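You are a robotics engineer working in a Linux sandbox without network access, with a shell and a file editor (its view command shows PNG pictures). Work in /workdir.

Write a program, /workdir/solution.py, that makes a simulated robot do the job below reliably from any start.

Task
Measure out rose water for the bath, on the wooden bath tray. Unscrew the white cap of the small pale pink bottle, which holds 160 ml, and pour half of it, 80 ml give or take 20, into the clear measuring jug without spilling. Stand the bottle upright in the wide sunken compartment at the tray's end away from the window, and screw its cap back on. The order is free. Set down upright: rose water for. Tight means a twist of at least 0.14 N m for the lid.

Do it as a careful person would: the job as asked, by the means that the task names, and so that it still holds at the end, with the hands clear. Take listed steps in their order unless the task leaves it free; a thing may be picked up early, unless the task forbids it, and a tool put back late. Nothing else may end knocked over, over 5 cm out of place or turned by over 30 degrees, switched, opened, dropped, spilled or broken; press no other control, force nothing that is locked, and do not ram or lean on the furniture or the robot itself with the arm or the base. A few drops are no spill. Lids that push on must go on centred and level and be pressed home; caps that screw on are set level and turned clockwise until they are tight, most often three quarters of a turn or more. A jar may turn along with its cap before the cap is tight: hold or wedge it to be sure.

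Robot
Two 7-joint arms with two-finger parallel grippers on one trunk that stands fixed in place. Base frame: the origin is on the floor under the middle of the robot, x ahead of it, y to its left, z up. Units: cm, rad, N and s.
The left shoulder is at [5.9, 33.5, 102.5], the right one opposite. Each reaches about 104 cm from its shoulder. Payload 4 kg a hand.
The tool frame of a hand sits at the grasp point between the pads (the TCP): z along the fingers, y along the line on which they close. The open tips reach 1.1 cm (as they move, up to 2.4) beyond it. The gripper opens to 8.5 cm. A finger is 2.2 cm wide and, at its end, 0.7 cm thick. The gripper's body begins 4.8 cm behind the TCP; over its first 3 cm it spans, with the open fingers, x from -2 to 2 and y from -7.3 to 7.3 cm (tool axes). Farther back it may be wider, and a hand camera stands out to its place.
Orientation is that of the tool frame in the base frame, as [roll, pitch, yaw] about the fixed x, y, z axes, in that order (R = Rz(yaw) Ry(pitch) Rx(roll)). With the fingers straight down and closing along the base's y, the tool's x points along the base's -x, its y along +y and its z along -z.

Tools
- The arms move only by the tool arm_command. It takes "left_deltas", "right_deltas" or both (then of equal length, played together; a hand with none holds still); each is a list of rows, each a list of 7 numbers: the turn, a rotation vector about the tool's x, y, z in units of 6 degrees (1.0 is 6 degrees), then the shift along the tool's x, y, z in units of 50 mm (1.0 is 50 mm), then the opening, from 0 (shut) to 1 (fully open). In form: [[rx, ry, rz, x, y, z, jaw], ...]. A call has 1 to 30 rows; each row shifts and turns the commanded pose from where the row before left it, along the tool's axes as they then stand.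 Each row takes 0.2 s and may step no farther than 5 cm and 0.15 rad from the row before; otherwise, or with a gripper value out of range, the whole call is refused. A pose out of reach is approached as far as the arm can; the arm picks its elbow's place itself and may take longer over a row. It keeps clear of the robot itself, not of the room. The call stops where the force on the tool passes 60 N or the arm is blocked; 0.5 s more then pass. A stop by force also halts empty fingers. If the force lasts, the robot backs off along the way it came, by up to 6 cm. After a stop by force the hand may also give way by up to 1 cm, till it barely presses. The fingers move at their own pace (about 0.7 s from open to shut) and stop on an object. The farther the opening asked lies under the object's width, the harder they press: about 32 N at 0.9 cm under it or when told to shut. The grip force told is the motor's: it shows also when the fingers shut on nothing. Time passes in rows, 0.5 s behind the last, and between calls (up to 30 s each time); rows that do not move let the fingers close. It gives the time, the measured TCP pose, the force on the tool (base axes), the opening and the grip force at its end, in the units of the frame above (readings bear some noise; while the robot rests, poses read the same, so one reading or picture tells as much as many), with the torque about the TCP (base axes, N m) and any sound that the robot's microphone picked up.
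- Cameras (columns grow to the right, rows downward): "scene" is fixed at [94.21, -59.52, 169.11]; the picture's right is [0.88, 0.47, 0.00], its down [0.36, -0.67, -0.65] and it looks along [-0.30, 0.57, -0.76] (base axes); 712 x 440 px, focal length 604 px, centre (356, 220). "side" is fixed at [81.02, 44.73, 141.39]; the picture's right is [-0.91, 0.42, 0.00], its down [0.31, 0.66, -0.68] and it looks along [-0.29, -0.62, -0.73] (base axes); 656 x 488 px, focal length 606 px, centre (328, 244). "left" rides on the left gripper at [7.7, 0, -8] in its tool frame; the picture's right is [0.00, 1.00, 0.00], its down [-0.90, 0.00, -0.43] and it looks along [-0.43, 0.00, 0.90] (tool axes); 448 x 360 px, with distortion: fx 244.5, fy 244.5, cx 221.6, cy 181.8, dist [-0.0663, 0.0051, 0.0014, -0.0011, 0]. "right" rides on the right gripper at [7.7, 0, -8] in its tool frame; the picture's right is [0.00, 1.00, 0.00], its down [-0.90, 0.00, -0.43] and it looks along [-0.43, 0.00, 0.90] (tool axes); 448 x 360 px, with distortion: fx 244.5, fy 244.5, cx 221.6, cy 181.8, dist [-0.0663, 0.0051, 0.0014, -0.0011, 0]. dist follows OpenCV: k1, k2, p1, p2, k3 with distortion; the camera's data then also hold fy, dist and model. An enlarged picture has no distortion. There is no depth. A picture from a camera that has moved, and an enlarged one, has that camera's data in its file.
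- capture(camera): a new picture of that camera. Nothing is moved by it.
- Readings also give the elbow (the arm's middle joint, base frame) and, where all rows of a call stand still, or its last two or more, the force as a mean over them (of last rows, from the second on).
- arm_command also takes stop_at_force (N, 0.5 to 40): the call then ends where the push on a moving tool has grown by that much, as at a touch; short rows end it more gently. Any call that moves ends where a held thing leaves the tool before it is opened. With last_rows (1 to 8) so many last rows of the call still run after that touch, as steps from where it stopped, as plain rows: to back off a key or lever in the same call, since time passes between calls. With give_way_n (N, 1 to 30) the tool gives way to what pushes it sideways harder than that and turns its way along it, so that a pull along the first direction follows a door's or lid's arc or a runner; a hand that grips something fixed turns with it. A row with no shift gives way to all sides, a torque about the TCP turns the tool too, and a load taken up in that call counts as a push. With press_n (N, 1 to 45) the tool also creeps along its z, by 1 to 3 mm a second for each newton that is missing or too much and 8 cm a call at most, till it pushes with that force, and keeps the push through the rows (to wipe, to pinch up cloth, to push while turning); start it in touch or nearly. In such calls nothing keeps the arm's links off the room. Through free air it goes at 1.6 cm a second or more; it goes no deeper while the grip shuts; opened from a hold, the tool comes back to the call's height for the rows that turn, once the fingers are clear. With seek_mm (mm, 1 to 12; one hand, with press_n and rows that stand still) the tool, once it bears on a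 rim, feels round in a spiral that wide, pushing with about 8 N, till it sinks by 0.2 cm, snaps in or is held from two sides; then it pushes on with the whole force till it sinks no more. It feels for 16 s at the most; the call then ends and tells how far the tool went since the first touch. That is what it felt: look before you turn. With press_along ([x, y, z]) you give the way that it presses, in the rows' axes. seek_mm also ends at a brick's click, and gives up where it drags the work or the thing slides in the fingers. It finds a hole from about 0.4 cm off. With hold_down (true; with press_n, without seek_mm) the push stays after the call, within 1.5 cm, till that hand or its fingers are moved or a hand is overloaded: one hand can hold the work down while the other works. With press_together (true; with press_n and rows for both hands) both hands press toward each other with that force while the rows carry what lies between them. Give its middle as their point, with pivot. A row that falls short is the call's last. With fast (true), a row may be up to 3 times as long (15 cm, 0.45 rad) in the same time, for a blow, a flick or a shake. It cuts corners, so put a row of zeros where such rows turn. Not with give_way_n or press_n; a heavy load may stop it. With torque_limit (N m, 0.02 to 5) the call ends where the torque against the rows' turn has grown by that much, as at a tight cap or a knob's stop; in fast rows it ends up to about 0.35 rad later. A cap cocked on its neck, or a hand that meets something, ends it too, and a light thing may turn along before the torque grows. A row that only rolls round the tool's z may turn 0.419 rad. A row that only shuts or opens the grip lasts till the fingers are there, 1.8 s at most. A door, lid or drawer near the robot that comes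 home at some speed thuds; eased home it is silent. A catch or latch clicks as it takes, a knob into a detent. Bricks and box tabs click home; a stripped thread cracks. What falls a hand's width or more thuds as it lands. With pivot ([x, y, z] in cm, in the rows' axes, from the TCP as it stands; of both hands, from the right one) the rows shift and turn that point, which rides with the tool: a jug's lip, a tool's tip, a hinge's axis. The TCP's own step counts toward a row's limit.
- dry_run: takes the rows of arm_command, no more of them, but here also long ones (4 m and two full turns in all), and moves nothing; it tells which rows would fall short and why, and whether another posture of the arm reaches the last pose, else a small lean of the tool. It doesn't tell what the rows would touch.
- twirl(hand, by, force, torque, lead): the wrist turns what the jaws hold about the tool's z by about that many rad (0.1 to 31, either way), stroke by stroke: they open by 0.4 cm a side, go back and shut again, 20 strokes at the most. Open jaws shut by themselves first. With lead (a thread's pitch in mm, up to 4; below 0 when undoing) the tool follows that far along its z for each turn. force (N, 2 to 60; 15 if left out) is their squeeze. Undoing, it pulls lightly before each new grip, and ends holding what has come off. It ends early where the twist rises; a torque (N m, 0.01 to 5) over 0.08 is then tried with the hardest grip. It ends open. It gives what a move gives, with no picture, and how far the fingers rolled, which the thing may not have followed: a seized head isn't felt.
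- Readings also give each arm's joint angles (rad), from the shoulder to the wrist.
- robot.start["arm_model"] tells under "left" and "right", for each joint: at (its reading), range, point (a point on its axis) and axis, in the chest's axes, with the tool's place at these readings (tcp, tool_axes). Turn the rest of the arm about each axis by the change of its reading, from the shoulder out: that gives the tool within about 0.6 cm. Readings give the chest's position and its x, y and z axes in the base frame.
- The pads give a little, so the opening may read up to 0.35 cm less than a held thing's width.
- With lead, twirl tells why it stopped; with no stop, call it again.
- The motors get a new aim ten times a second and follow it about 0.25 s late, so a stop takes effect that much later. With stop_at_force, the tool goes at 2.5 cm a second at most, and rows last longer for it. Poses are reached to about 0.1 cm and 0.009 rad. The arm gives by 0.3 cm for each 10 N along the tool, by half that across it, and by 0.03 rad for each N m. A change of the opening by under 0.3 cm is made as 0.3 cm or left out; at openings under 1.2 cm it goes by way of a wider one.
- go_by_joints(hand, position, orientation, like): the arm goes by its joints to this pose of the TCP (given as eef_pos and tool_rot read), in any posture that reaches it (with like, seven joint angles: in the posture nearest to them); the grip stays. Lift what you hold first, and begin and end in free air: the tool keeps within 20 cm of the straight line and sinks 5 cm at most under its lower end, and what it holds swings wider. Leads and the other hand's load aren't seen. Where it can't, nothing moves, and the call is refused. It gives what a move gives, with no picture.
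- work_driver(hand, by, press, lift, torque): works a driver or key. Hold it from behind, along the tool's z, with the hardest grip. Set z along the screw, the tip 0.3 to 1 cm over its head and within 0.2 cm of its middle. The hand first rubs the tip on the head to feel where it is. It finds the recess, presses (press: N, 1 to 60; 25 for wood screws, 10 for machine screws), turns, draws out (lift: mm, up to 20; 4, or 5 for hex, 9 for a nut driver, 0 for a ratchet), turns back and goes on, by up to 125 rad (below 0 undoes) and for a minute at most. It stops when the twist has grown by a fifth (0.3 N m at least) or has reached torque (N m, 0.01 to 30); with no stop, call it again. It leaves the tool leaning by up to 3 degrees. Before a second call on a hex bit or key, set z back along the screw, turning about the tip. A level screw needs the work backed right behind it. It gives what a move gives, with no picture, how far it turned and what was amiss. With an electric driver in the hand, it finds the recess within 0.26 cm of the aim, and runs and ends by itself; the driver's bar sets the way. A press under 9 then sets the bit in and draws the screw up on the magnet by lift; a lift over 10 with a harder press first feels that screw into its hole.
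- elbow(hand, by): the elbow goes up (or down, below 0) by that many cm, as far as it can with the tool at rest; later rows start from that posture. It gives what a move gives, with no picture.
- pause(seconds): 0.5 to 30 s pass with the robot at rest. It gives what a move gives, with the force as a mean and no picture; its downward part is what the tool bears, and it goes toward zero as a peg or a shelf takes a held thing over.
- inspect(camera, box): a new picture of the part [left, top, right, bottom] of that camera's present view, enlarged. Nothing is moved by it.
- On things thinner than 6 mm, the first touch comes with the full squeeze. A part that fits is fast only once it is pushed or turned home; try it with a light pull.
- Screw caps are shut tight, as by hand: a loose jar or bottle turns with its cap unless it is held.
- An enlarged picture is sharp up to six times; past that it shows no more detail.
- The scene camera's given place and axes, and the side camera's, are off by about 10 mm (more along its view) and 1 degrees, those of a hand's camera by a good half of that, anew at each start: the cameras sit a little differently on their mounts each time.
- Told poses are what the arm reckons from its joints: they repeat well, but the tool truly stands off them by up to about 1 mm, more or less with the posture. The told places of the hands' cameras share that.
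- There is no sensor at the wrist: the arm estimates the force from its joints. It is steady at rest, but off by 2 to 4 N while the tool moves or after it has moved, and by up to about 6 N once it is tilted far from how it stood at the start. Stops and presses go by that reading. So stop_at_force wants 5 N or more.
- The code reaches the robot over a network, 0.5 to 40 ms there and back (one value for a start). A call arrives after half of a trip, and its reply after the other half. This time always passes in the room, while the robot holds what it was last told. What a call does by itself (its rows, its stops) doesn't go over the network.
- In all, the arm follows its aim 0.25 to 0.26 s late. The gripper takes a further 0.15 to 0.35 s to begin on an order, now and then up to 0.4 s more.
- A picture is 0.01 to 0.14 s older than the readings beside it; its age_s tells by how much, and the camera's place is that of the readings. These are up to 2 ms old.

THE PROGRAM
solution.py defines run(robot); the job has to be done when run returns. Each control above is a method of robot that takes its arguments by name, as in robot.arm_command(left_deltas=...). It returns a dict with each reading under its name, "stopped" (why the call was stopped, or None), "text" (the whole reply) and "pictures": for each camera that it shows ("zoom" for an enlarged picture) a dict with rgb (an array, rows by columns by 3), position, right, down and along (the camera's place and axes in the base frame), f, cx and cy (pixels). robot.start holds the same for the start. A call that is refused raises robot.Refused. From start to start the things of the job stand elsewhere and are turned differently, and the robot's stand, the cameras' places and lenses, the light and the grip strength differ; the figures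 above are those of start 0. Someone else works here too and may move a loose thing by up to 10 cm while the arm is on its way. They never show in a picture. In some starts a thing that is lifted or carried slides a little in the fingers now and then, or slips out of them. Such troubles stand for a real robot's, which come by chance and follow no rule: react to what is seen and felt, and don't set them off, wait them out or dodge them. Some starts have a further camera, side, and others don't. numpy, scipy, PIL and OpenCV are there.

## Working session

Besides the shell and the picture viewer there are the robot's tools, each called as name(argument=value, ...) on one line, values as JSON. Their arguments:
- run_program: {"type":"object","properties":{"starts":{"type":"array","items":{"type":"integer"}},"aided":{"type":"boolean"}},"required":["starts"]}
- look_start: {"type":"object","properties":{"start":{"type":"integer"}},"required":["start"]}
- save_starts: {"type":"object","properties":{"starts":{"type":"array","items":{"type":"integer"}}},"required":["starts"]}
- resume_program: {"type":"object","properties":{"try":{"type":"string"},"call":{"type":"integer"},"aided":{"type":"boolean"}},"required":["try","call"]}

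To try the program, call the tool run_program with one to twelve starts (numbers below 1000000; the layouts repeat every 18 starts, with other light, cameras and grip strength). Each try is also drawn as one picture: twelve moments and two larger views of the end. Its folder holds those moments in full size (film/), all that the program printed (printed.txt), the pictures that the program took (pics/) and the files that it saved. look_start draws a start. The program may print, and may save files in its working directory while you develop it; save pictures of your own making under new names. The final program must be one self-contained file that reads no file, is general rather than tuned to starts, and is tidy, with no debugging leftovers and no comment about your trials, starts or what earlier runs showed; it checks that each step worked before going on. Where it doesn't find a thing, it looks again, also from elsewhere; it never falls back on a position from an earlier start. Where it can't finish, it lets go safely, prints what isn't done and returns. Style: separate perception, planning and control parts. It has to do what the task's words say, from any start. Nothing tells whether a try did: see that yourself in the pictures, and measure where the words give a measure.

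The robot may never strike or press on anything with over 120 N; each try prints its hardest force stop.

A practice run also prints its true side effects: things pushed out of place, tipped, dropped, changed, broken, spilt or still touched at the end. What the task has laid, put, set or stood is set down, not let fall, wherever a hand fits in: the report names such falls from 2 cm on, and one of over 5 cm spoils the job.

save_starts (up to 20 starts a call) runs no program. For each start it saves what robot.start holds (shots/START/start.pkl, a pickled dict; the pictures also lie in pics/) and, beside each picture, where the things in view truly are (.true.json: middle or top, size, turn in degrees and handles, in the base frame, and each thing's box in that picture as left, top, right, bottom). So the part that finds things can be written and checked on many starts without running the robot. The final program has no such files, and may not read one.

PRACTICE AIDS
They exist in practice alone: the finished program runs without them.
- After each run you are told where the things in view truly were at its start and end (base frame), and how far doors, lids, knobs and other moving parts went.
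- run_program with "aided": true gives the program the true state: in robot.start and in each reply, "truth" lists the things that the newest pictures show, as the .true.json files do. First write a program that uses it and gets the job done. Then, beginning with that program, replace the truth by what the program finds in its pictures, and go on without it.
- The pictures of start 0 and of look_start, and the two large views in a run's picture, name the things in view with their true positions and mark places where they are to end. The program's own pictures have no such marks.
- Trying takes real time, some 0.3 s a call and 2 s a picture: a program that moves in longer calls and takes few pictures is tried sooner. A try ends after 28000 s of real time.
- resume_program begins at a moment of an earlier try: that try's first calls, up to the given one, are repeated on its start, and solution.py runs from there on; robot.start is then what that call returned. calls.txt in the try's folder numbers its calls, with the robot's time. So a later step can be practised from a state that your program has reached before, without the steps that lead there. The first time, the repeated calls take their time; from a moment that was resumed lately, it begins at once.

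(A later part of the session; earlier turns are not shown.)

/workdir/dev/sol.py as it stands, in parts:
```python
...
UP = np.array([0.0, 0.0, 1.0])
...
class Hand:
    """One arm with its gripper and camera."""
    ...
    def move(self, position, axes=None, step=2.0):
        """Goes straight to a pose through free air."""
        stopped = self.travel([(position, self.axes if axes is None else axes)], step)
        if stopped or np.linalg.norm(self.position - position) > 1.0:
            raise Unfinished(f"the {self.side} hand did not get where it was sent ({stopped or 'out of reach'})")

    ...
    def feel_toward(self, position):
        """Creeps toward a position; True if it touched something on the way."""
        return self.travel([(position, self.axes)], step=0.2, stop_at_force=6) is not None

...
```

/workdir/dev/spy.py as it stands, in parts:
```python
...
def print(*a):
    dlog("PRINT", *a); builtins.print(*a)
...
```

```bash
cd /workdir && cut -c1-260 runs/011_start1/log.txt
```

```text
    search TRAY_AFAR [73.22  1.17 57.09 -0.  ] off [ 7.22  1.17  0.09 -0.  ] score 0.58  1.0s
1 t11.3 survey>survey_views>swing_right>swing right [77.67, -0.88, 89.44] w 8.51 F [1.3, -0.4, -0.1] q [ 0.39  1.03 -0.35  0.83  0.66  0.96 -0.8 ]  B[82.4, -3.0, 66.2]t0y-166 L[82.4, -3.0, 73.1]t0y-166 J[86.2, 6.0, 64.6]t0y0 
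2 survey>survey_views>look capture right  B[82.4, -3.0, 66.2]t0y-166 L[82.4, -3.0, 73.1]t0y-166 J[86.2, 6.0, 64.6]t0y0
3 t18.2 survey>survey_views>swing_right>swing right [79.36, -8.59, 86.55] w 8.51 F [2.0, 2.4, -0.3] q [ 0.08  1.11 -0.1   0.77 -0.54  1.03  1.33]  B[82.4, -3.0, 66.2]t0y-166 L[82.4, -3.0, 73.1]t0y-166 J[86.2, 6.0, 64.6]t0y0 
4 survey>survey_views>look capture right  B[82.4, -3.0, 66.2]t0y-166 L[82.4, -3.0, 73.1]t0y-166 J[86.2, 6.0, 64.6]t0y0
5 t24.3 survey>survey_views>swing_right>swing right [70.91, -12.19, 82.72] w 8.51 F [3.1, 0.8, -0.6] q [ 0.01  0.9  -0.08  1.76  1.11 -0.58 -0.5 ]  B[82.4, -3.0, 66.2]t0y-166 L[82.4, -3.0, 73.1]t0y-166 J[86.2, 6.0, 64.6]t0y0 
6 survey>survey_views>look capture right  B[82.4, -3.0, 66.2]t0y-166 L[82.4, -3.0, 73.1]t0y-166 J[86.2, 6.0, 64.6]t0y0
7 t30.5 survey>survey_views>swing_right>swing right [65.8, -2.28, 79.81] w 8.51 F [2.3, 1.7, 0.3] q [ 0.45  1.02 -0.37  1.86 -0.81 -0.96  0.51]  B[82.4, -3.0, 66.2]t0y-166 L[82.4, -3.0, 73.1]t0y-166 J[86.2, 6.0, 64.6]t0y0 
8 survey>survey_views>look capture right  B[82.4, -3.0, 66.2]t0y-166 L[82.4, -3.0, 73.1]t0y-166 J[86.2, 6.0, 64.6]t0y0
9 t34.2 survey>survey_views>swing_right>swing right [64.69, -10.14, 74.91] w 8.51 F [0.8, 2.4, -0.4] q [ 0.17  1.25 -0.13  2.08  0.22 -1.37  0.17]  B[82.4, -3.0, 66.2]t0y-166 L[82.4, -3.0, 73.1]t0y-166 J[86.2, 6.0, 64.6]t0y0 
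10 survey>survey_views>look capture right  B[82.4, -3.0, 66.2]t0y-166 L[82.4, -3.0, 73.1]t0y-166 J[86.2, 6.0, 64.6]t0y0
    mount [-0.38  0.25  0.09] [ 0.41 -0.07  0.21]
    search TRAY [73.08  0.95 56.81  0.  ] off [-0.14 -0.22 -0.28  0.  ] score 0.55  1.1s
    search JUG [84.83  5.81 58.7 ] off [-0.25  4.84  0.08] score 0.57  0.6s
    search CAP_AFAR [82.36 -3.02 73.66] off [-0.71 -3.99  0.84] score 0.68  0.4s
11 t38.6 take_bottle>close_in>move>travel right [73.28, -12.06, 67.84] w 6.64 F [2.2, 1.6, 1.1] q [-0.02  1.56  0.01  1.46  0.82 -1.38 -0.1 ]  B[82.4, -3.0, 66.2]t0y-166 L[82.4, -3.0, 73.1]t0y-166 J[86.2, 6.0, 64.6]t0y0 
12 take_bottle>close_in>sight_bottle>find>look capture right  B[82.4, -3.0, 66.2]t0y-166 L[82.4, -3.0, 73.1]t0y-166 J[86.2, 6.0, 64.6]t0y0
    search CAP [82.72 -2.82 73.71] off [0.35 0.2  0.05] score 0.62  0.1s
13 take_bottle>close_in>sight_bottle>find>zoom inspect right  B[82.4, -3.0, 66.2]t0y-166 L[82.4, -3.0, 73.1]t0y-166 J[86.2, 6.0, 64.6]t0y0
    search CAP [82.64 -2.91 73.67] off [-0.07 -0.09 -0.04] score 0.69  0.1s
14 t40.1 take_bottle>close_in>move>travel right [78.43, -7.13, 67.0] w 6.64 F [-0.4, 2.8, 0.4] q [ 0.07  1.61 -0.02  1.25  0.76 -1.23 -0.18]  B[82.4, -3.0, 66.2]t0y-166 L[82.4, -3.0, 73.1]t0y-166 J[86.2, 6.0, 64.6]t0y0 
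15 take_bottle>close_in>sight_bottle>find>look capture right  B[82.4, -3.0, 66.2]t0y-166 L[82.4, -3.0, 73.1]t0y-166 J[86.2, 6.0, 64.6]t0y0
    search CAP [82.71 -2.9  73.67] off [ 0.06  0.01 -0.  ] score 0.59  0.1s
16 t41.5 take_bottle>close_in>move>travel right [82.8, -2.9, 66.34] w 6.64 F [0.7, 2.2, 0.8] q [ 0.13  1.67 -0.04  1.02  0.75 -1.08 -0.27]  B[82.4, -3.0, 66.2]t0y-166 L[82.4, -3.0, 73.1]t0y-166 J[86.2, 6.0, 64.6]t0y0 
17 take_bottle>close_in>sight_bottle>find>look capture right  B[82.4, -3.0, 66.2]t0y-166 L[82.4, -3.0, 73.1]t0y-166 J[86.2, 6.0, 64.6]t0y0
    search CAP [82.67 -2.99 73.73] off [-0.03 -0.09  0.06] score 0.65  0.2s
18 t42.5 take_bottle>close_on_bottle>move>travel right [82.69, -2.95, 66.32] w 6.64 F [0.8, 2.9, 1.2] q [ 0.13  1.67 -0.04  1.02  0.75 -1.08 -0.27]  B[82.4, -3.0, 66.2]t0y-166 L[82.4, -3.0, 73.1]t0y-166 J[86.2, 6.0, 64.6]t0y0 
19 t44.3 take_bottle>close_on_bottle>grip right [82.7, -3.03, 66.33] w 4.72 F [0.2, 1.9, 1.4] q [ 0.13  1.67 -0.04  1.02  0.75 -1.08 -0.27]  B[82.5, -3.1, 66.2]t0y-167 L[82.5, -3.1, 73.1]t0y-167 J[86.2, 6.0, 64.6]t0y0 
20 take_bottle>close_on_bottle>sight_bottle>find>look capture right  B[82.5, -3.1, 66.2]t0y-167 L[82.5, -3.1, 73.1]t0y-167 J[86.2, 6.0, 64.6]t0y0
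    search CAP [82.75 -3.04 73.75] off [ 0.07 -0.05  0.02] score 0.66  0.1s
21 take_bottle>close_on_bottle>sight_bottle>find>zoom inspect right  B[82.5, -3.1, 66.2]t0y-167 L[82.5, -3.1, 73.1]t0y-167 J[86.2, 6.0, 64.6]t0y0
    search CAP [82.74 -3.05 73.76] off [-0.   -0.01  0.01] score 0.67  0.1s
22 read_amount>look capture right  B[82.5, -3.1, 66.2]t0y-167 L[82.5, -3.1, 73.1]t0y-167 J[86.2, 6.0, 64.6]t0y0
23 read_amount>zoom inspect right  B[82.5, -3.1, 66.2]t0y-167 L[82.5, -3.1, 73.1]t0y-167 J[86.2, 6.0, 64.6]t0y0
    level None
24 t45.4 stand_at_spot>carry_to_spot>lift>travel right [82.69, -3.03, 68.24] w 4.72 F [2.9, 1.2, -3.6] q [ 0.13  1.62 -0.04  1.08  0.75 -1.08 -0.26]  B[82.5, -3.1, 68.1]t0y-167 L[82.5, -3.1, 75.0]t0y-167 J[86.2, 6.0, 64.6]t0y0 
25 stand_at_spot>carry_to_spot>lift>still_held>sight_bottle>find>look capture right  B[82.5, -3.1, 68.1]t0y-167 L[82.5, -3.1, 75.0]t0y-167 J[86.2, 6.0, 64.6]t0y0
    search CAP [82.72 -3.01 75.65] off [ 0.    0.04 -0.02] score 0.63  0.1s
26 t49.7 stand_at_spot>carry_to_spot>travel right [72.77, 5.97, 68.28] w 4.72 F [1.7, 1.2, -1.8] q [ 0.36  1.59 -0.26  1.43  0.14 -1.3   0.24]  B[72.5, 5.9, 68.1]t0y178 L[72.5, 5.9, 75.1]t0y178 J[86.2, 6.0, 64.6]t0y0 
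27 stand_at_spot>carry_to_spot>still_held>sight_bottle>find>look capture right  B[72.5, 5.9, 68.1]t0y178 L[72.5, 5.9, 75.1]t0y178 J[86.2, 6.0, 64.6]t0y0
    search CAP [72.77  5.95 75.68] off [-0.06 -0.04 -0.01] score 0.61  0.1s
28 t50.9 stand_at_spot>set_down>travel right [72.77, 5.99, 65.37] w 4.72 F [1.1, 0.1, -1.5] q [ 0.36  1.66 -0.25  1.36  0.16 -1.29  0.23]  B[72.5, 6.0, 65.2]t0y179 L[72.5, 5.9, 72.2]t0y179 J[86.2, 6.0, 64.6]t0y0 
29 t53.0 stand_at_spot>set_down>feel_toward>travel right [72.83, 5.96, 64.56] w 4.72 F [0.9, 1.8, 1.2] q [ 0.37  1.67 -0.24  1.34  0.16 -1.29  0.22]  B[72.6, 5.9, 64.4]t0y179 L[72.6, 5.9, 71.4]t0y179 J[86.2, 6.0, 64.6]t0y0 ["stopped in row 8 (right hand): the 
30 t54.1 stand_at_spot>set_down>grip right [72.74, 5.91, 64.57] w 6.69 F [1.9, 2.6, 0.3] q [ 0.37  1.67 -0.24  1.34  0.16 -1.29  0.22]  B[72.5, 5.9, 64.4]t0y179 L[72.5, 5.9, 71.3]t0y179 J[86.2, 6.0, 64.6]t0y0 
31 t55.6 stand_at_spot>set_down right [72.74, 5.91, 64.57] w 6.69 F [1.8, 2.6, 0.3] q [ 0.37  1.67 -0.24  1.34  0.16 -1.29  0.22]  B[72.5, 5.9, 64.4]t0y179 L[72.5, 5.9, 71.3]t0y179 J[86.2, 6.0, 64.6]t0y0 
32 stand_at_spot>set_down>sight_bottle>find>look capture right  B[72.5, 5.9, 64.4]t0y179 L[72.5, 5.9, 71.3]t0y179 J[86.2, 6.0, 64.6]t0y0
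    search CAP [72.83  5.93 71.97] off [ 0.06 -0.02  0.06] score 0.62  0.3s
33 t56.6 stand_at_spot>set_down>close_on_bottle>move>travel right [72.85, 5.96, 64.56] w 6.69 F [-0.1, 1.9, -0.4] q [ 0.37  1.67 -0.24  1.34  0.16 -1.29  0.22]  B[72.5, 5.9, 64.4]t0y179 L[72.5, 5.9, 71.3]t0y179 J[86.2, 6.0, 64.6]t0y0 
34 t58.2 stand_at_spot>set_down>close_on_bottle>grip right [72.84, 5.95, 64.55] w 4.72 F [0.0, 1.7, -0.2] q [ 0.37  1.67 -0.24  1.34  0.16 -1.29  0.22]  B[72.6, 5.9, 64.4]t0y178 L[72.6, 5.9, 71.3]t0y178 J[86.2, 6.0, 64.6]t0y0 
35 stand_at_spot>set_down>close_on_bottle>sight_bottle>find>look capture right  B[72.6, 5.9, 64.4]t0y178 L[72.6, 5.9, 71.3]t0y178 J[86.2, 6.0, 64.6]t0y0
    search CAP [72.83  5.9  71.99] off [ 0.   -0.03  0.02] score 0.62  0.1s
36 stand_at_spot>set_down>close_on_bottle>sight_bottle>find>zoom inspect right  B[72.6, 5.9, 64.4]t0y178 L[72.6, 5.9, 71.3]t0y178 J[86.2, 6.0, 64.6]t0y0
    search CAP [72.85  5.91 71.99] off [ 0.02  0.01 -0.01] score 0.65  0.1s
37 t59.2 unscrew_cap>lean_bottle>move>travel right [72.85, 5.94, 64.55] w 4.72 F [0.7, 2.0, 0.2] q [ 0.37  1.68 -0.25  1.34  0.14 -1.29  0.23]  B[72.6, 5.9, 64.4]t0y178 L[72.6, 5.9, 71.4]t0y178 J[86.2, 6.0, 64.6]t0y0 
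38 unscrew_cap>find>look capture right  B[72.6, 5.9, 64.4]t0y178 L[72.6, 5.9, 71.4]t0y178 J[86.2, 6.0, 64.6]t0y0
    search CAP [72.85  5.9  71.98] off [-0.   -0.   -0.01] score 0.62  0.1s
39 unscrew_cap>find>zoom inspect right  B[72.6, 5.9, 64.4]t0y178 L[72.6, 5.9, 71.4]t0y178 J[86.2, 6.0, 64.6]t0y0
    search CAP [72.85  5.9  71.97] off [-0.  0. -0.] score 0.64  0.1s
40 t62.1 unscrew_cap>centre_on_cap>move>travel left [69.95, 7.01, 83.97] w 5.84 F [-0.7, 0.7, 0.8] q [ 0.23  1.19 -0.66  0.61  0.61  1.45  2.03]  B[72.5, 5.9, 64.4]t0y178 L[72.5, 5.9, 71.3]t0y178 J[86.2, 6.0, 64.6]t0y0 
41 t63.6 unscrew_cap>centre_on_cap>move>travel left [72.98, 5.94, 76.05] w 5.84 F [-1.2, -1.1, 2.7] q [ 0.29  1.39 -0.63  0.38  0.62  1.44  2.11]  B[72.5, 5.9, 64.4]t0y178 L[72.5, 5.9, 71.3]t0y178 J[86.2, 6.0, 64.6]t0y0 
42 unscrew_cap>centre_on_cap>find>look capture left  B[72.5, 5.9, 64.4]t0y178 L[72.5, 5.9, 71.3]t0y178 J[86.2, 6.0, 64.6]t0y0
    search CAP [72.54  5.87 72.56] off [-0.32 -0.03  0.58] score 0.80  0.1s
43 unscrew_cap>centre_on_cap>find>zoom inspect left  B[72.5, 5.9, 64.4]t0y178 L[72.5, 5.9, 71.3]t0y178 J[86.2, 6.0, 64.6]t0y0
    search CAP [72.47  5.88 72.4 ] off [-0.07  0.01 -0.16] score 0.72  0.1s
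44 t67.5 unscrew_cap>centre_on_cap>move>travel left [72.76, 5.95, 76.05] w 5.84 F [0.3, -0.7, 1.8] q [ 0.3   1.35 -0.49  0.44  0.49  1.39  0.54]  B[72.5, 5.9, 64.4]t0y178 L[72.5, 5.9, 71.3]t0y178 J[86.2, 6.0, 64.6]t0y0 
45 t71.0 unscrew_cap>centre_on_cap>move>travel left [72.72, 5.89, 75.97] w 5.84 F [-0.5, 0.4, 0.9] q [ 0.34  1.35 -0.29  0.4   0.29  1.4  -0.97]  B[72.5, 5.9, 64.4]t0y178 L[72.5, 5.9, 71.3]t0y178 J[86.2, 6.0, 64.6]t0y0 
46 unscrew_cap>centre_on_cap>find>look capture left  B[72.5, 5.9, 64.4]t0y178 L[72.5, 5.9, 71.3]t0y178 J[86.2, 6.0, 64.6]t0y0
    search CAP [72.52  5.88 72.25] off [-0.33 -0.02  0.26] score 0.78  0.1s
47 unscrew_cap>centre_on_cap>find>zoom inspect left  B[72.5, 5.9, 64.4]t0y178 L[72.5, 5.9, 71.3]t0y178 J[86.2, 6.0, 64.6]t0y0
    search CAP [72.56  5.87 72.28] off [ 0.04 -0.01  0.03] score 0.79  0.1s
48 t72.5 unscrew_cap>move>travel left [72.54, 5.87, 72.54] w 5.84 F [0.2, -1.7, 2.3] q [ 0.34  1.38 -0.28  0.44  0.29  1.33 -0.98]  B[72.5, 5.9, 64.4]t0y178 L[72.5, 5.9, 71.3]t0y178 J[86.2, 6.0, 64.6]t0y0 
49 t73.8 unscrew_cap>grip left [72.54, 5.91, 72.56] w 2.72 F [-0.5, -1.0, 1.2] q [ 0.34  1.38 -0.28  0.44  0.29  1.33 -0.98]  B[72.5, 5.9, 64.4]t0y178 L[72.5, 5.9, 71.4]t0y178 J[86.2, 6.0, 64.6]t0y0 
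50 t95.4 unscrew_cap>twirl_off>twirl left [72.49, 6.02, 73.37] w 2.72 F [0.1, -1.0, 0.4] q [ 0.4   1.36  0.06  0.44 -0.05  1.35 -2.64]  B[72.5, 5.9, 64.4]t0y178 L[72.5, 6.0, 72.1]t0y98 J[86.2, 6.0, 64.6]t0y0 ['fingers rolled: -4.887', 'strokes: 3', 'stopped: i
51 t96.9 unscrew_cap>move>travel left [72.47, 6.01, 78.36] w 2.72 F [0.9, 1.1, 1.0] q [ 0.4   1.31  0.06  0.39 -0.06  1.44 -2.64]  B[72.5, 5.9, 64.4]t0y178 L[72.5, 6.0, 77.1]t0y98 J[86.2, 6.0, 64.6]t0y0 
52 unscrew_cap>find>look capture right  B[72.5, 5.9, 64.4]t0y178 L[72.5, 6.0, 77.1]t0y98 J[86.2, 6.0, 64.6]t0y0
    search RING [72.95  6.04 69.89] off [0.1  0.13 0.  ] score 0.67  0.1s
53 unscrew_cap>find>zoom inspect right  B[72.5, 5.9, 64.4]t0y178 L[72.5, 6.0, 77.1]t0y98 J[86.2, 6.0, 64.6]t0y0
    search RING [72.97  6.05 69.88] off [ 0.02  0.01 -0.01] score 0.64  0.1s
54 t99.6 unscrew_cap>move>travel left [65.43, 16.98, 88.52] w 2.72 F [-0.3, -1.8, 1.1] q [ 0.29  0.86  0.06  1.05 -0.04  1.24 -2.5 ]  B[72.5, 5.9, 64.4]t0y178 L[65.4, 16.9, 87.3]t0y98 J[86.2, 6.0, 64.6]t0y0 
55 t100.3 unscrew_cap>lean_bottle>move>travel right [72.78, 5.98, 64.55] w 4.72 F [2.3, 1.5, -1.0] q [ 0.37  1.68 -0.24  1.34  0.16 -1.29  0.22]  B[72.5, 5.9, 64.4]t0y178 L[65.4, 16.9, 87.2]t0y98 J[86.2, 6.0, 64.6]t0y0 
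56 t103.1 measure_out>swing left [77.81, 20.8, 93.85] w 2.72 F [-0.4, 0.0, 1.7] q [-0.01  0.96  0.06  0.8  -0.57  1.22 -1.81]  B[72.5, 5.9, 64.4]t0y178 L[78.1, 20.2, 92.8]t30y79 J[86.2, 6.0, 64.6]t0y0 
57 t106.6 measure_out>pour>lift>travel right [72.75, 5.88, 79.52] w 4.72 F [1.0, 1.9, -2.5] q [ 0.34  1.33 -0.28  1.65  0.09 -1.25  0.26]  B[72.4, 5.8, 79.3]t0y174 L[78.1, 20.2, 92.9]t30y79 J[86.2, 6.0, 64.6]t0y0 
58 measure_out>pour>lift>still_held>sight_bottle>find>look capture right  B[72.4, 5.8, 79.3]t0y174 L[78.1, 20.2, 92.9]t30y79 J[86.2, 6.0, 64.6]t0y0
    search RING [72.88  5.93 84.77] off [ 0.11  0.1  -0.08] score 0.45  0.1s
59 t109.0 measure_out>pour>travel right [87.73, -2.65, 79.49] w 4.72 F [0.9, 1.1, -1.8] q [ 0.23  1.4  -0.23  1.26  0.06 -0.95  0.2 ]  B[87.4, -2.7, 79.3]t1y164 L[78.1, 20.2, 92.9]t30y79 J[86.2, 6.0, 64.6]t0y0 
60 measure_out>pour>watch_jug>look capture left  B[87.4, -2.7, 79.3]t1y164 L[78.1, 20.2, 92.9]t30y79 J[86.2, 6.0, 64.6]t0y0
    search JUG [85.    6.37 59.27] off [-0.08  5.4   0.66] score 0.63  0.2s
PRINT watch [0.17 0.56 0.57]
61 measure_out>pour>still_held>sight_bottle>find>look capture right  B[87.4, -2.7, 79.3]t1y164 L[78.1, 20.1, 92.9]t30y79 J[86.2, 6.0, 64.6]t0y0
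    search RING [87.86 -2.7  84.81] off [ 0.03 -0.14  0.07] score 0.68  0.1s
62 t115.8 measure_out>pour right [87.75, -2.6, 74.09] w 4.72 F [1.6, 2.0, -2.2] q [ 0.59  1.6   0.34  1.09 -0.41 -1.02  1.38]  B[87.5, -2.9, 74.2]t87y-162 L[78.1, 20.1, 92.9]t30y80 J[86.2, 6.0, 64.6]t0y0 
63 t121.4 measure_out>pour right [87.81, -2.71, 74.07] w 4.72 F [1.7, 2.0, -2.6] q [ 0.58  1.6   0.34  1.09 -0.4  -1.02  1.37]  B[87.5, -3.0, 74.1]t87y-162 L[78.1, 20.2, 92.9]t30y80 J[86.2, 6.0, 64.6]t0y0 
64 measure_out>pour>look capture left  B[87.5, -3.0, 74.1]t87y-162 L[78.1, 20.2, 92.9]t30y80 J[86.2, 6.0, 64.6]t0y0
65 t126.8 measure_out>pour right [87.74, -2.57, 79.51] w 4.67 F [2.0, 1.6, -0.9] q [ 0.24  1.4  -0.24  1.25  0.05 -0.95  0.2 ]  B[87.3, -2.6, 79.3]t1y161 L[78.1, 20.2, 92.9]t30y80 J[86.2, 6.0, 64.6]t0y0 
66 t129.3 measure_out>pour>travel right [72.7, 5.92, 79.46] w 4.67 F [2.0, 1.1, 0.1] q [ 0.35  1.33 -0.27  1.65  0.08 -1.25  0.26]  B[72.3, 5.8, 79.2]t1y171 L[78.1, 20.2, 92.9]t30y80 J[86.2, 6.0, 64.6]t0y0 
67 measure_out>pour>still_held>sight_bottle>find>look capture right  B[72.3, 5.8, 79.2]t1y171 L[78.1, 20.2, 92.9]t30y80 J[86.2, 6.0, 64.6]t0y0
    search RING [72.69  5.96 84.74] off [-0.18  0.13 -0.05] score 0.47  0.1s
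68 t132.3 measure_out>pour>set_down>travel right [72.72, 5.92, 65.25] w 4.67 F [1.7, 1.9, 0.3] q [ 0.37  1.66 -0.24  1.36  0.15 -1.29  0.23]  B[72.3, 5.8, 65.0]t1y171 L[78.1, 20.2, 92.9]t30y80 J[86.2, 6.0, 64.6]t0y0 
69 t134.2 measure_out>pour>set_down>feel_toward>travel right [72.82, 5.95, 64.64] w 4.67 F [1.6, 1.8, 1.0] q [ 0.37  1.67 -0.24  1.34  0.15 -1.29  0.22]  B[72.4, 5.8, 64.4]t1y171 L[78.1, 20.2, 92.9]t30y80 J[86.2, 6.0, 64.6]t0y0 ["stopped in row 7 (right hand):
70 t135.3 measure_out>pour>set_down>grip right [72.82, 5.95, 64.64] w 6.59 F [1.7, 2.0, 0.2] q [ 0.37  1.67 -0.24  1.34  0.15 -1.29  0.22]  B[72.5, 5.8, 64.4]t0y170 L[78.1, 20.2, 92.9]t30y80 J[86.2, 6.0, 64.6]t0y0 
71 t136.8 measure_out>pour>set_down right [72.82, 5.95, 64.64] w 6.59 F [1.6, 1.9, 0.3] q [ 0.37  1.67 -0.24  1.34  0.15 -1.29  0.22]  B[72.5, 5.8, 64.4]t0y170 L[78.1, 20.2, 92.9]t30y80 J[86.2, 6.0, 64.6]t0y0 
72 measure_out>pour>set_down>sight_bottle>find>look capture right  B[72.5, 5.8, 64.4]t0y170 L[78.1, 20.2, 92.9]t30y80 J[86.2, 6.0, 64.6]t0y0
    search RING [72.93  5.91 69.89] off [ 0.24 -0.05  0.07] score 0.71  0.2s
73 t137.7 measure_out>pour>set_down>close_on_bottle>move>travel right [72.82, 5.95, 64.64] w 6.59 F [1.7, 1.9, 0.2] q [ 0.37  1.67 -0.24  1.34  0.15 -1.29  0.22]  B[72.5, 5.8, 64.4]t0y170 L[78.1, 20.2, 92.9]t30y80 J[86.2, 6.0, 64.6]t0y0 
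74 t139.3 measure_out>pour>set_down>close_on_bottle>grip right [72.86, 5.9, 64.6] w 4.67 F [1.6, 2.2, -0.1] q [ 0.37  1.68 -0.24  1.34  0.15 -1.29  0.22]  B[72.5, 5.8, 64.4]t0y170 L[78.1, 20.2, 92.9]t30y80 J[86.2, 6.0, 64.6]t0y0 
75 measure_out>pour>set_down>close_on_bottle>sight_bottle>find>look capture right  B[72.5, 5.8, 64.4]t0y170 L[78.1, 20.2, 92.9]t30y80 J[86.2, 6.0, 64.6]t0y0
    search RING [72.94  5.92 69.91] off [0.01 0.   0.02] score 0.69  0.1s
76 measure_out>pour>set_down>close_on_bottle>sight_bottle>find>zoom inspect right  B[72.5, 5.8, 64.4]t0y170 L[78.1, 20.2, 92.9]t30y80 J[86.2, 6.0, 64.6]t0y0
    search RING [72.89  5.88 69.95] off [-0.05 -0.04  0.04] score 0.68  0.1s
77 measure_out>read_amount>look capture right  B[72.5, 5.8, 64.4]t0y170 L[78.1, 20.2, 92.9]t30y80 J[86.2, 6.0, 64.6]t0y0
78 measure_out>read_amount>zoom inspect right  B[72.5, 5.8, 64.4]t0y170 L[78.1, 20.2, 92.9]t30y80 J[86.2, 6.0, 64.6]t0y0
    level None
79 t140.2 screw_cap_on>lean_bottle>move>travel right [72.86, 5.9, 64.6] w 4.67 F [1.6, 2.1, -0.1] q [ 0.37  1.68 -0.24  1.34  0.15 -1.29  0.22]  B[72.5, 5.8, 64.4]t0y170 L[78.1, 20.2, 92.9]t30y80 J[86.2, 6.0, 64.6]t0y0 
80 t143.4 screw_cap_on>swing left [65.47, 17.01, 88.33] w 2.72 F [0.0, -2.0, 1.9] q [ 0.16  0.88 -0.22  1.04  0.18  1.24 -2.64]  B[72.5, 5.8, 64.4]t0y170 L[65.5, 17.0, 87.1]t0y98 J[86.2, 6.0, 64.6]t0y0 
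81 screw_cap_on>find>look capture right  B[72.5, 5.8, 64.4]t0y170 L[65.5, 17.0, 87.1]t0y98 J[86.2, 6.0, 64.6]t0y0
    search RING [72.93  5.91 69.92] off [ 0.04  0.03 -0.03] score 0.69  0.1s
82 screw_cap_on>find>zoom inspect right  B[72.5, 5.8, 64.4]t0y170 L[65.5, 17.0, 87.1]t0y98 J[86.2, 6.0, 64.6]t0y0
    search RING [72.9   5.89 69.94] off [-0.03 -0.02  0.02] score 0.68  0.1s
83 t146.1 screw_cap_on>move>travel left [72.39, 5.96, 78.48] w 2.72 F [-0.7, -0.6, 2.4] q [ 0.36  1.31 -0.16  0.41  0.17  1.43 -2.69]  B[72.5, 5.8, 64.4]t0y170 L[72.4, 5.9, 77.2]t0y98 J[86.2, 6.0, 64.6]t0y0 
84 t147.3 screw_cap_on>move>travel left [72.33, 5.87, 75.56] w 2.72 F [-0.1, -0.2, 3.1] q [ 0.36  1.35 -0.16  0.4   0.16  1.4  -2.69]  B[72.5, 5.8, 64.4]t0y170 L[72.3, 5.8, 74.3]t0y100 J[86.2, 6.0, 64.6]t0y0 
85 t151.2 screw_cap_on>feel_toward>travel left [72.53, 5.77, 72.9] w 2.72 F [-0.9, 0.7, 2.5] q [ 0.36  1.39 -0.15  0.39  0.16  1.38 -2.69]  B[72.5, 5.7, 64.4]t0y169 L[72.5, 5.7, 71.7]t0y100 J[86.2, 6.0, 64.6]t0y0 ["stopped in row 16 (left hand): the force on t
86 t170.0 screw_cap_on>twirl left [72.63, 5.64, 72.59] w 4.13 F [1.3, -0.4, 1.3] q [ 0.32  1.41 -0.43  0.39  0.44  1.38  1.1 ]  B[72.7, 5.8, 64.4]t0y165 L[72.6, 5.8, 71.4]t0y-175 J[86.2, 6.0, 64.6]t0y0 ['fingers rolled: 4.747', 'strokes: 3', 'stopped: the twis
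87 t171.1 screw_cap_on>grip left [72.63, 5.64, 72.6] w 4.8 F [1.2, -0.5, 1.3] q [ 0.32  1.41 -0.43  0.39  0.44  1.38  1.1 ]  B[72.7, 5.8, 64.4]t0y165 L[72.6, 5.8, 71.4]t0y-175 J[86.2, 6.0, 64.6]t0y0 
88 t172.6 screw_cap_on>move>travel left [72.56, 5.63, 77.67] w 4.8 F [-0.9, -1.3, 1.1] q [ 0.33  1.35 -0.43  0.37  0.42  1.46  1.11]  B[72.7, 5.8, 64.4]t0y165 L[72.6, 5.8, 71.4]t0y-175 J[86.2, 6.0, 64.6]t0y0 
89 screw_cap_on>find>look capture right  B[72.7, 5.8, 64.4]t0y165 L[72.6, 5.8, 71.4]t0y-175 J[86.2, 6.0, 64.6]t0y0
    search CAP [72.92  5.86 71.98] off [ 0.04 -0.02 -0.06] score 0.61  0.1s
90 screw_cap_on>find>zoom inspect right  B[72.7, 5.8, 64.4]t0y165 L[72.6, 5.8, 71.4]t0y-175 J[86.2, 6.0, 64.6]t0y0
    search CAP [72.92  5.87 71.98] off [-0.    0.   -0.01] score 0.63  0.1s
PRINT seat [ 0.14  0.12 -0.06]
91 t175.2 screw_cap_on>move>travel left [65.46, 17.08, 88.22] w 4.8 F [0.9, -0.7, 0.7] q [ 0.06  0.91 -0.47  1.04  0.39  1.26  1.1 ]  B[72.7, 5.8, 64.4]t0y165 L[72.6, 5.8, 71.4]t0y-175 J[86.2, 6.0, 64.6]t0y0 
92 t175.9 screw_cap_on>lean_bottle>move>travel right [72.88, 5.83, 64.62] w 4.61 F [3.3, 1.3, 2.5] q [ 0.37  1.67 -0.24  1.34  0.16 -1.29  0.22]  B[72.7, 5.8, 64.4]t0y165 L[72.7, 5.7, 71.4]t0y-175 J[86.2, 6.0, 64.6]t0y0 
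93 t177.2 let_go>back_off>grip right [72.89, 5.79, 64.61] w 6.59 F [3.0, 1.5, 2.0] q [ 0.37  1.67 -0.24  1.34  0.16 -1.29  0.21]  B[72.7, 5.8, 64.4]t0y165 L[72.7, 5.8, 71.3]t0y-175 J[86.2, 6.0, 64.6]t0y0 
94 t179.1 let_go>back_off>move>travel right [61.71, -0.68, 66.18] w 6.64 F [3.1, 1.6, 0.1] q [ 0.32  1.66 -0.22  1.78  0.19 -1.7   0.26]  B[72.7, 5.8, 64.4]t0y165 L[72.7, 5.8, 71.3]t0y-175 J[86.2, 6.0, 64.6]t0y0 
95 let_go>sight_bottle>find>look capture right  B[72.7, 5.8, 64.4]t0y165 L[72.7, 5.8, 71.3]t0y-175 J[86.2, 6.0, 64.6]t0y0
    search CAP [73.25  6.02 71.96] off [ 0.36  0.14 -0.08] score 0.59  0.1s
96 let_go>sight_bottle>find>zoom inspect right  B[72.7, 5.8, 64.4]t0y165 L[72.7, 5.8, 71.3]t0y-175 J[86.2, 6.0, 64.6]t0y0
    search CAP [72.84  5.85 71.93] off [-0.41 -0.17 -0.04] score 0.67  0.1s
PRINT [72.84  5.85 56.83]
97 t180.8 let_go>move>travel right [61.63, -0.73, 76.11] w 6.64 F [1.3, 0.5, 0.3] q [ 0.3   1.42 -0.26  2.    0.14 -1.68  0.29]  B[72.7, 5.8, 64.4]t0y165 L[72.7, 5.8, 71.3]t0y-175 J[86.2, 6.0, 64.6]t0y0 
```

```bash
cd /workdir && sed -n '/measure_out>swing/,$p' runs/011_start4/log.txt | cut -c1-420 | head -24; echo ......; grep -n -A14 "left the tool" runs/010_start0/log.txt | cut -c1-420 | head -30; grep -h "twirl left" runs/011_start1/log.txt runs/011_start9/log.txt | sed 's/.*J\[/J[/' | cut -c1-700
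```

```text
56 t107.8 measure_out>swing left [67.77, 25.87, 94.32] w 2.72 F [-2.6, -0.3, -1.2] q [-0.04  0.7   0.15  1.31 -0.68  1.08 -1.54]  B[62.8, 6.6, 64.4]t0y-74 L[68.1, 25.3, 93.2]t29y-167 J[76.2, 11.0, 64.6]t0y0 
57 t109.6 measure_out>pour>lift>travel right [62.58, 6.46, 71.45] w 3.55 F [-3.0, 0.7, -2.4] q [ 0.47  1.51 -0.24  1.77  0.01 -1.57  0.24]  B[64.0, 7.4, 64.4]t1y-75 L[68.0, 25.2, 93.3]t29y-167 J[76.2, 11.0, 64.6]t0y0 ['stopped in row 8 (right hand): the held thing left the tool; the commanded pose is now the measured one']
58 measure_out>pour>lift>still_held>sight_bottle>find>look capture right  B[64.0, 7.4, 64.4]t1y-75 L[68.0, 25.2, 93.3]t29y-167 J[76.2, 11.0, 64.6]t0y0
    search RING [60.86  6.03 72.2 ] off [-1.65 -0.6  -2.01] score 0.53  0.3s
59 t111.2 measure_out>pour>set_down>grip right [62.56, 6.49, 71.37] w 6.59 F [-2.5, -0.4, 0.4] q [ 0.48  1.51 -0.24  1.77  0.01 -1.58  0.24]  B[63.9, 7.5, 64.4]t0y-74 L[68.1, 25.2, 93.3]t29y-167 J[76.2, 11.0, 64.6]t0y0 
60 t112.7 measure_out>pour>set_down right [62.56, 6.49, 71.4] w 6.59 F [-2.5, -0.4, 0.5] q [ 0.48  1.51 -0.24  1.77  0.01 -1.58  0.24]  B[63.9, 7.5, 64.4]t0y-74 L[68.1, 25.2, 93.3]t29y-167 J[76.2, 11.0, 64.6]t0y0 
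61 measure_out>pour>set_down>sight_bottle>find>look capture right  B[63.9, 7.5, 64.4]t0y-74 L[68.1, 25.2, 93.3]t29y-167 J[76.2, 11.0, 64.6]t0y0
    search RING [60.45  5.72 72.01] off [-0.41 -0.32  1.98] score 0.47  0.1s
62 t114.6 measure_out>pour>set_down>close_on_bottle>move>travel right [60.42, 5.65, 66.67] w 6.59 F [-2.0, -1.3, 0.6] q [ 0.49  1.63 -0.22  1.72  0.03 -1.65  0.23]  B[63.9, 7.5, 64.4]t0y-74 L[68.1, 25.2, 93.3]t29y-167 J[76.2, 11.0, 64.6]t0y0 
63 t116.1 measure_out>pour>set_down>close_on_bottle>grip right [60.46, 5.62, 66.78] w 0.0 F [-3.3, -1.9, -0.5] q [ 0.49  1.62 -0.23  1.73  0.02 -1.64  0.23]  B[64.5, 7.9, 64.5]t4y-74 L[68.1, 25.2, 93.3]t29y-167 J[76.2, 11.0, 64.6]t0y0 
64 measure_out>pour>set_down>close_on_bottle>sight_bottle>find>look capture right  B[64.5, 7.9, 64.5]t4y-74 L[68.1, 25.2, 93.3]t29y-167 J[76.2, 11.0, 64.6]t0y0
    search RING [65.03  8.21 70.02] off [ 4.58  2.49 -2.  ] score 0.73  0.2s
65 measure_out>pour>set_down>close_on_bottle>sight_bottle>find>zoom inspect right  B[64.5, 7.9, 64.5]t4y-74 L[68.1, 25.2, 93.3]t29y-167 J[76.2, 11.0, 64.6]t0y0
    search RING [64.84  8.1  70.15] off [-0.19 -0.11  0.14] score 0.61  0.1s
66 t117.9 measure_out>pour>set_down>back_off>grip right [60.47, 5.61, 66.79] w 6.63 F [-2.7, -2.0, -0.2] q [ 0.49  1.62 -0.23  1.73  0.02 -1.64  0.23]  B[64.1, 7.4, 64.4]t0y-64 L[68.1, 25.2, 93.3]t29y-167 J[76.2, 11.0, 64.6]t0y0 
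67 t120.2 measure_out>pour>set_down>back_off>move>travel right [49.31, -0.92, 68.34] w 6.63 F [-2.6, -0.5, -2.0] q [ 0.26  1.81 -0.43  2.07  0.32 -2.03  0.63]  B[64.1, 7.4, 64.4]t0y-64 L[68.0, 25.2, 93.3]t29y-166 J[76.2, 11.0, 64.6]t0y0 
68 t120.9 measure_out>pour>set_down>take_bottle>close_in>move>travel right [49.35, -0.67, 68.3] w 6.63 F [-2.4, -1.1, -0.6] q [ 0.27  1.81 -0.44  2.06  0.31 -2.03  0.63]  B[64.1, 7.4, 64.4]t0y-64 L[68.1, 25.2, 93.3]t29y-167 J[76.2, 11.0, 64.6]t0y0 
69 measure_out>pour>set_down>take_bottle>close_in>sight_bottle>find>look capture right  B[64.1, 7.4, 64.4]t0y-64 L[68.1, 25.2, 93.3]t29y-167 J[76.2, 11.0, 64.6]t0y0
    search RING [64.61  8.36 72.35] off [4.17 2.65 0.34] score 0.40  0.1s
70 measure_out>pour>set_down>take_bottle>close_in>sight_bottle>find>zoom inspect right  B[64.1, 7.4, 64.4]t0y-64 L[68.1, 25.2, 93.3]t29y-167 J[76.2, 11.0, 64.6]t0y0
    search RING [66.23  9.25 72.04] off [ 1.61  0.89 -0.31] score 0.30 REJECTED 0.1s
71 t121.8 measure_out>pour>set_down>take_bottle>back_off>grip right [49.27, -0.68, 68.31] w 6.63 F [-2.3, -1.8, -1.0] q [ 0.27  1.81 -0.44  2.06  0.31 -2.03  0.63]  B[64.1, 7.4, 64.4]t0y-64 L[68.1, 25.2, 93.3]t29y-167 J[76.2, 11.0, 64.6]t0y0 
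72 t122.7 measure_out>pour>set_down>take_bottle>back_off>move>travel right [47.12, -1.97, 68.67] w 6.63 F [-1.5, 0.1, -1.5] q [ 0.14  1.92 -0.52  2.12  0.48 -2.05  0.85]  B[64.1, 7.4, 64.4]t0y-64 L[68.0, 25.2, 93.3]t29y-167 J[76.2, 11.0, 64.6]t0y0 ["right hand out of reach, approached as far as the arm can: row 2 (row 2: the arm would meet the robot's body; short by 1.2 cm and 0.0 rad)"]
PRINT Not done: the right hand did not get where it was sent (out of reach)
......
J[86.2, 6.0, 64.6]t0y0 ['fingers rolled: -4.887', 'strokes: 3', 'stopped: it has come off its thread and is still held']
J[86.2, 6.0, 64.6]t0y0 ['fingers rolled: 4.747', 'strokes: 3', 'stopped: the twist at the wrist rose to the torque asked for']
J[86.2, 1.0, 64.6]t0y0 ['fingers rolled: -4.887', 'strokes: 3', 'stopped: it has come off its thread and is still held']
J[86.2, 1.0, 64.6]t0y0 ['fingers rolled: 6.999', 'strokes: 3']
J[86.2, 1.0, 64.6]t0y0 ['fingers rolled: 2.862', 'strokes: 4', 'stopped: the twist at the wrist rose to the torque asked for']
```

```bash
cd /workdir && ls -la dev; cat runs/011_start4/printed.txt; ls runs/011_start4 | head -50 | tr '\n' ' '
```

```text
total 132
drwxr-xr-x 2 agent agent  4096 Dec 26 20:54 .
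drwxr-xr-x 8 agent agent  4096 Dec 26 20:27 ..
-rw-r--r-- 1 agent agent  4254 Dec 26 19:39 base.py
-rwxr-xr-x 1 agent agent    98 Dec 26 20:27 build.sh
-rw-r--r-- 1 agent agent  1278 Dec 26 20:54 data.py
-rw-r--r-- 1 agent agent  1477 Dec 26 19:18 e1.py
-rw-r--r-- 1 agent agent  1562 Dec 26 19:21 e2.py
-rw-r--r-- 1 agent agent  1280 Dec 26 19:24 e3.py
-rw-r--r-- 1 agent agent  1542 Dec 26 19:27 e4.py
-rw-r--r-- 1 agent agent  2111 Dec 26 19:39 e5.py
-rw-r--r-- 1 agent agent  1949 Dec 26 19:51 e6.py
-rw-r--r-- 1 agent agent  1576 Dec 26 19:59 e7.py
-rw-r--r-- 1 agent agent  1569 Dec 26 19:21 kin.py
-rw-r--r-- 1 agent agent   410 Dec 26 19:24 mont.py
-rw-r--r-- 1 agent agent   941 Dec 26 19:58 mounts.pkl
-rw-r--r-- 1 agent agent  2030 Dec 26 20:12 off.py
-rw-r--r-- 1 agent agent  7602 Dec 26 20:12 p_view.py
-rw-r--r-- 1 agent agent   607 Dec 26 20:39 show.py
-rw-r--r-- 1 agent agent 46357 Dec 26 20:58 sol.py
-rw-r--r-- 1 agent agent  3185 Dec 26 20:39 spy.py
Not done: the right hand did not get where it was sent (out of reach)
calls.txt film film.png log.txt p000.pkl p002.pkl p004.pkl p006.pkl p008.pkl p010.pkl p012.pkl p013.pkl p015.pkl p017.pkl p020.pkl p021.pkl p022.pkl p023.pkl p025.pkl p027.pkl p032.pkl p035.pkl p036.pkl p038.pkl p039.pkl p042.pkl p043.pkl p046.pkl p047.pkl p052.pkl p053.pkl p058.pkl p061.pkl p064.pkl p065.pkl p069.pkl p070.pkl pics printed.txt solution.py 
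```

```bash
cd /workdir && cat > /tmp/slide.py <<'E'
import re,sys,numpy as np,glob
np.set_printoptions(precision=2,suppress=True)
for f in sorted(glob.glob('runs/01[01]_*/log.txt')):
    print(f)
    for l in open(f):
        m=re.match(r'(\d+) t[\d.]+ (\S+) left (\[.*?\]) w ([\d.]+) .* L(\[.*?\])t(\d+)y(-?\d+)',l)
        if m and float(m[4])<3:
            p=np.array(eval(m[3])); L=np.array(eval(m[5])); print('  ',m[1],m[2][-30:],L-p,'tilt',m[6],'w',m[4])
E
python3 /tmp/slide.py | grep -v "swing" | awk 'NR<200' | cut -c1-90 | sed -n '1,200p' | grep -A9 -E "start(9|0|15)/"
```

```text
runs/010_start0/log.txt
   60 unscrew_cap>grip [-0.05 -0.02 -1.36] tilt 0 w 2.73
   61 unscrew_cap>twirl_off>twirl [-0.07 -0.03 -1.34] tilt 0 w 2.73
   62 unscrew_cap>move>travel [-0.08  0.01 -1.31] tilt 0 w 2.73
   65 unscrew_cap>move>travel [-0.08  0.   -1.31] tilt 0 w 2.73
   94 screw_cap_on>move>travel [-0.04 -0.04 -1.14] tilt 0 w 2.73
   95 screw_cap_on>move>travel [-0.02 -0.05 -1.14] tilt 0 w 2.73
   96 crew_cap_on>feel_toward>travel [-0.02 -0.07 -1.14] tilt 0 w 2.73
runs/010_start2/log.txt
   49 unscrew_cap>grip [ 0.14 -0.02 -1.5 ] tilt 1 w 2.76
--
runs/011_start15/log.txt
   49 unscrew_cap>grip [-0.02 -0.03 -1.19] tilt 0 w 2.72
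   50 unscrew_cap>twirl_off>twirl [ 0.06 -0.06 -1.24] tilt 1 w 2.72
   51 unscrew_cap>move>travel [ 0.07 -0.03 -1.26] tilt 0 w 2.72
   54 unscrew_cap>move>travel [ 0.03 -0.06 -1.29] tilt 0 w 2.72
   83 screw_cap_on>move>travel [ 0.06 -0.07 -1.26] tilt 0 w 2.72
   84 screw_cap_on>move>travel [ 0.08 -0.04 -1.22] tilt 0 w 2.72
   85 crew_cap_on>feel_toward>travel [ 0.05 -0.05 -1.2 ] tilt 0 w 2.72
runs/011_start4/log.txt
   49 unscrew_cap>grip [-0.02  0.   -1.24] tilt 0 w 2.72
--
runs/011_start9/log.txt
   49 unscrew_cap>grip [ 0.08 -0.03 -1.2 ] tilt 3 w 2.74
   50 unscrew_cap>twirl_off>twirl [ 0.   -0.14 -1.18] tilt 3 w 2.74
   51 unscrew_cap>move>travel [ 0.09 -0.06 -1.2 ] tilt 3 w 2.74
   54 unscrew_cap>move>travel [ 0.1  -0.09 -1.14] tilt 3 w 2.74
   83 screw_cap_on>move>travel [ 0.06 -0.09 -0.37] tilt 2 w 2.7
   84 screw_cap_on>move>travel [ 0.01 -0.06 -0.37] tilt 3 w 2.7
   85 crew_cap_on>feel_toward>travel [-0.03 -0.02 -0.33] tilt 3 w 2.7
```

```bash
cd /workdir && sed -n '/^48 /,/^56 /p;/^79 /,$p' runs/011_start9/log.txt | grep -v "look capture\|zoom inspect" | sed 's/q \[[^]]*\]//; s/J\[[^]]*\]t0y0//' | cut -c1-330
```

```text
48 t77.1 unscrew_cap>move>travel left [72.01, 1.23, 72.58] w 5.85 F [2.3, 0.6, 0.0]   B[72.4, 1.0, 64.5]t3y-79 L[72.1, 1.2, 71.4]t3y-79  
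49 t78.4 unscrew_cap>grip left [72.02, 1.23, 72.6] w 2.74 F [1.6, 0.5, 0.1]   B[72.4, 0.9, 64.5]t3y-79 L[72.1, 1.2, 71.4]t3y-79  
50 t99.6 unscrew_cap>twirl_off>twirl left [72.0, 1.24, 73.38] w 2.74 F [0.9, 1.0, 0.0]   B[72.4, 1.0, 64.5]t3y-79 L[72.0, 1.1, 72.2]t3y-159  ['fingers rolled: -4.887', 'strokes: 3', 'stopped: it has come off its thread and is still held']
51 t101.1 unscrew_cap>move>travel left [71.71, 1.36, 78.4] w 2.74 F [0.6, 0.4, -1.9]   B[72.4, 1.0, 64.5]t3y-79 L[71.8, 1.3, 77.2]t3y-159  
    search RING [72.76  1.68 69.77] off [ 0.55  0.47 -0.31] score 0.66  0.1s
    search RING [72.65  1.59 69.84] off [-0.11 -0.09  0.07] score 0.60  0.1s
54 t103.7 unscrew_cap>move>travel left [64.9, 12.19, 88.44] w 2.74 F [1.5, 0.2, -0.7]   B[72.4, 1.0, 64.5]t3y-79 L[65.0, 12.1, 87.3]t3y-159  
55 t104.4 unscrew_cap>lean_bottle>move>travel right [72.63, 0.9, 64.72] w 4.64 F [-0.1, 6.2, 0.0]   B[72.6, 0.9, 64.4]t1y-79 L[65.0, 12.0, 87.2]t3y-159  
56 t106.8 measure_out>swing left [77.88, 15.77, 94.03] w 2.7 F [0.7, 0.2, -0.5]   B[72.6, 0.9, 64.5]t1y-79 L[78.0, 15.4, 93.5]t30y-166  
79 t145.1 screw_cap_on>lean_bottle>move>travel right [72.58, 1.25, 64.78] w 4.6 F [0.6, 6.0, -0.6]   B[72.3, 1.1, 64.5]t3y-75 L[78.0, 15.4, 93.5]t30y-166  
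80 t148.2 screw_cap_on>swing left [64.97, 12.17, 88.44] w 2.7 F [2.1, -0.1, -0.3]   B[72.4, 1.1, 64.5]t3y-75 L[65.0, 12.1, 87.8]t2y-153  
    search RING [72.55  1.59 69.91] off [ 0.31  0.22 -0.2 ] score 0.66  0.1s
    search RING [72.51  1.53 69.94] off [-0.04 -0.06  0.03] score 0.62  0.1s
83 t150.8 screw_cap_on>move>travel left [71.64, 1.29, 78.37] w 2.7 F [1.6, 1.8, 0.2]   B[72.4, 1.1, 64.5]t3y-75 L[71.7, 1.2, 78.0]t2y-152  
84 t151.8 screw_cap_on>move>travel left [71.79, 1.26, 75.77] w 2.7 F [0.2, 0.1, -1.3]   B[72.4, 1.1, 64.5]t3y-75 L[71.8, 1.2, 75.4]t3y-152  
85 t155.8 screw_cap_on>feel_toward>travel left [71.93, 1.12, 73.03] w 2.7 F [1.4, 0.7, 2.1]   B[72.4, 1.1, 64.5]t3y-75 L[71.9, 1.1, 72.7]t3y-152  ["stopped in row 17 (left hand): the force on the tool changed by as much as was asked; the commanded pose now lies on the row's line, as far along as the tool got"]
86 t179.2 screw_cap_on>twirl left [72.04, 1.31, 72.47] w 4.07 F [0.3, 1.3, 0.3]   B[72.4, 1.1, 64.5]t3y-75 L[72.1, 1.2, 71.6]t3y167  ['fingers rolled: 6.999', 'strokes: 3']
87 t207.2 screw_cap_on>twirl left [72.0, 1.3, 72.27] w 4.07 F [0.9, 0.7, 1.0]   B[72.4, 1.1, 64.5]t3y-75 L[72.1, 1.2, 71.4]t3y-11  ['fingers rolled: 2.862', 'strokes: 4', 'stopped: the twist at the wrist rose to the torque asked for']
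88 t208.3 screw_cap_on>grip left [72.0, 1.3, 72.27] w 4.79 F [0.9, 0.7, 1.0]   B[72.4, 1.1, 64.5]t3y-75 L[72.1, 1.2, 71.4]t3y-11  
89 t209.8 screw_cap_on>move>travel left [71.8, 1.43, 77.24] w 4.79 F [1.1, 0.2, -1.1]   B[72.4, 1.1, 64.5]t3y-75 L[72.1, 1.2, 71.4]t3y-11  
    search CAP [72.11  1.21 72.19] off [-0.02 -0.2  -0.02] score 0.59  0.1s
    search CAP [72.09  1.2  72.2 ] off [-0.03 -0.01  0.02] score 0.53  0.1s
Traceback (most recent call last):
  File "solution.py", line 1033, in run
    try: _run(Spy(robot))
         ~~~~^^^^^^^^^^^^
  File "solution.py", line 969, in run
    job.do()
    ~~~~~~^^
  File "solution.py", line 689, in do
    self.screw_cap_on()
    ~~~~~~~~~~~~~~~~~^^
  File "solution.py", line 922, in screw_cap_on
    print("seat", top - self.cap_seat - (ring - self.ring_at_opening))
                  ~~~~^~~~~~~~~~~~~~~
TypeError: unsupported operand type(s) for -: 'float' and 'NoneType'
```

```bash
cd /workdir && sed -n 80,88p runs/011_start1/calls.txt | cut -c1-150; cat > /tmp/exp.py <<'E'

import pickle
np.set_printoptions(precision=2, suppress=True, linewidth=220)
def show(tag, r):
    T={x["name"]:x for x in r.get("truth") or []}
    extra=[l for l in r["text"].split("\n") if not l.startswith(("left_","right_","chest","time","truth")) and "joints allow" not in l]
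    print(tag, r["time"], r["left_eef_pos"], r["left_width"], r["left_wrist_force"], "L", T["lid"]["centre"], T["lid"]["tilt"], "B", T["rose water bottle"]["centre"], extra)
    return r
class H(Hand):
    def __init__(s, robot, side):
        s.robot, s.side, s.opening, s.mount = robot, side, 0, np.zeros(6)
        s.note(robot.pause(seconds=0.5))
    def note(s, r):
        Hand.note(s, r); show("", r); return r
def run(robot):
    L = H(robot, "left")
    p0, A = L.position, L.axes
    n = 0
    for off in ([0.35, 0, 0], [-0.3, 0.3, 0], [0, 0, 0]):
        print("offset", off)
        L.move(p0 + off, A, step=1)
        for cam, box in (("left", [130, 190, 320, 343]), ("right", [120, 0, 330, 169])):
            n += 1
            pickle.dump(robot.inspect(camera=cam, box=box), open(f"p{n:03d}.pkl", "wb"))
        L.feel_toward(p0 + off - 3.2 * UP)
        n += 1
        pickle.dump(robot.inspect(camera="right", box=[120, 0, 330, 169]), open(f"p{n:03d}.pkl", "wb"))
        L.note(robot.arm_command(left_deltas=[[0] * 7] * 2, press_n=8, seek_mm=6))
        L.move(L.position + 3 * UP, A, step=1)
E
cat dev/sol.py /tmp/exp.py > solution.py
```

```text
80 143.4 s go_by_joints
81 143.4 s capture
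82 143.5 s inspect
83 146.1 s arm_command
84 147.3 s arm_command
85 151.2 s arm_command
86 170.0 s twirl
87 171.1 s arm_command
88 172.6 s arm_command
```

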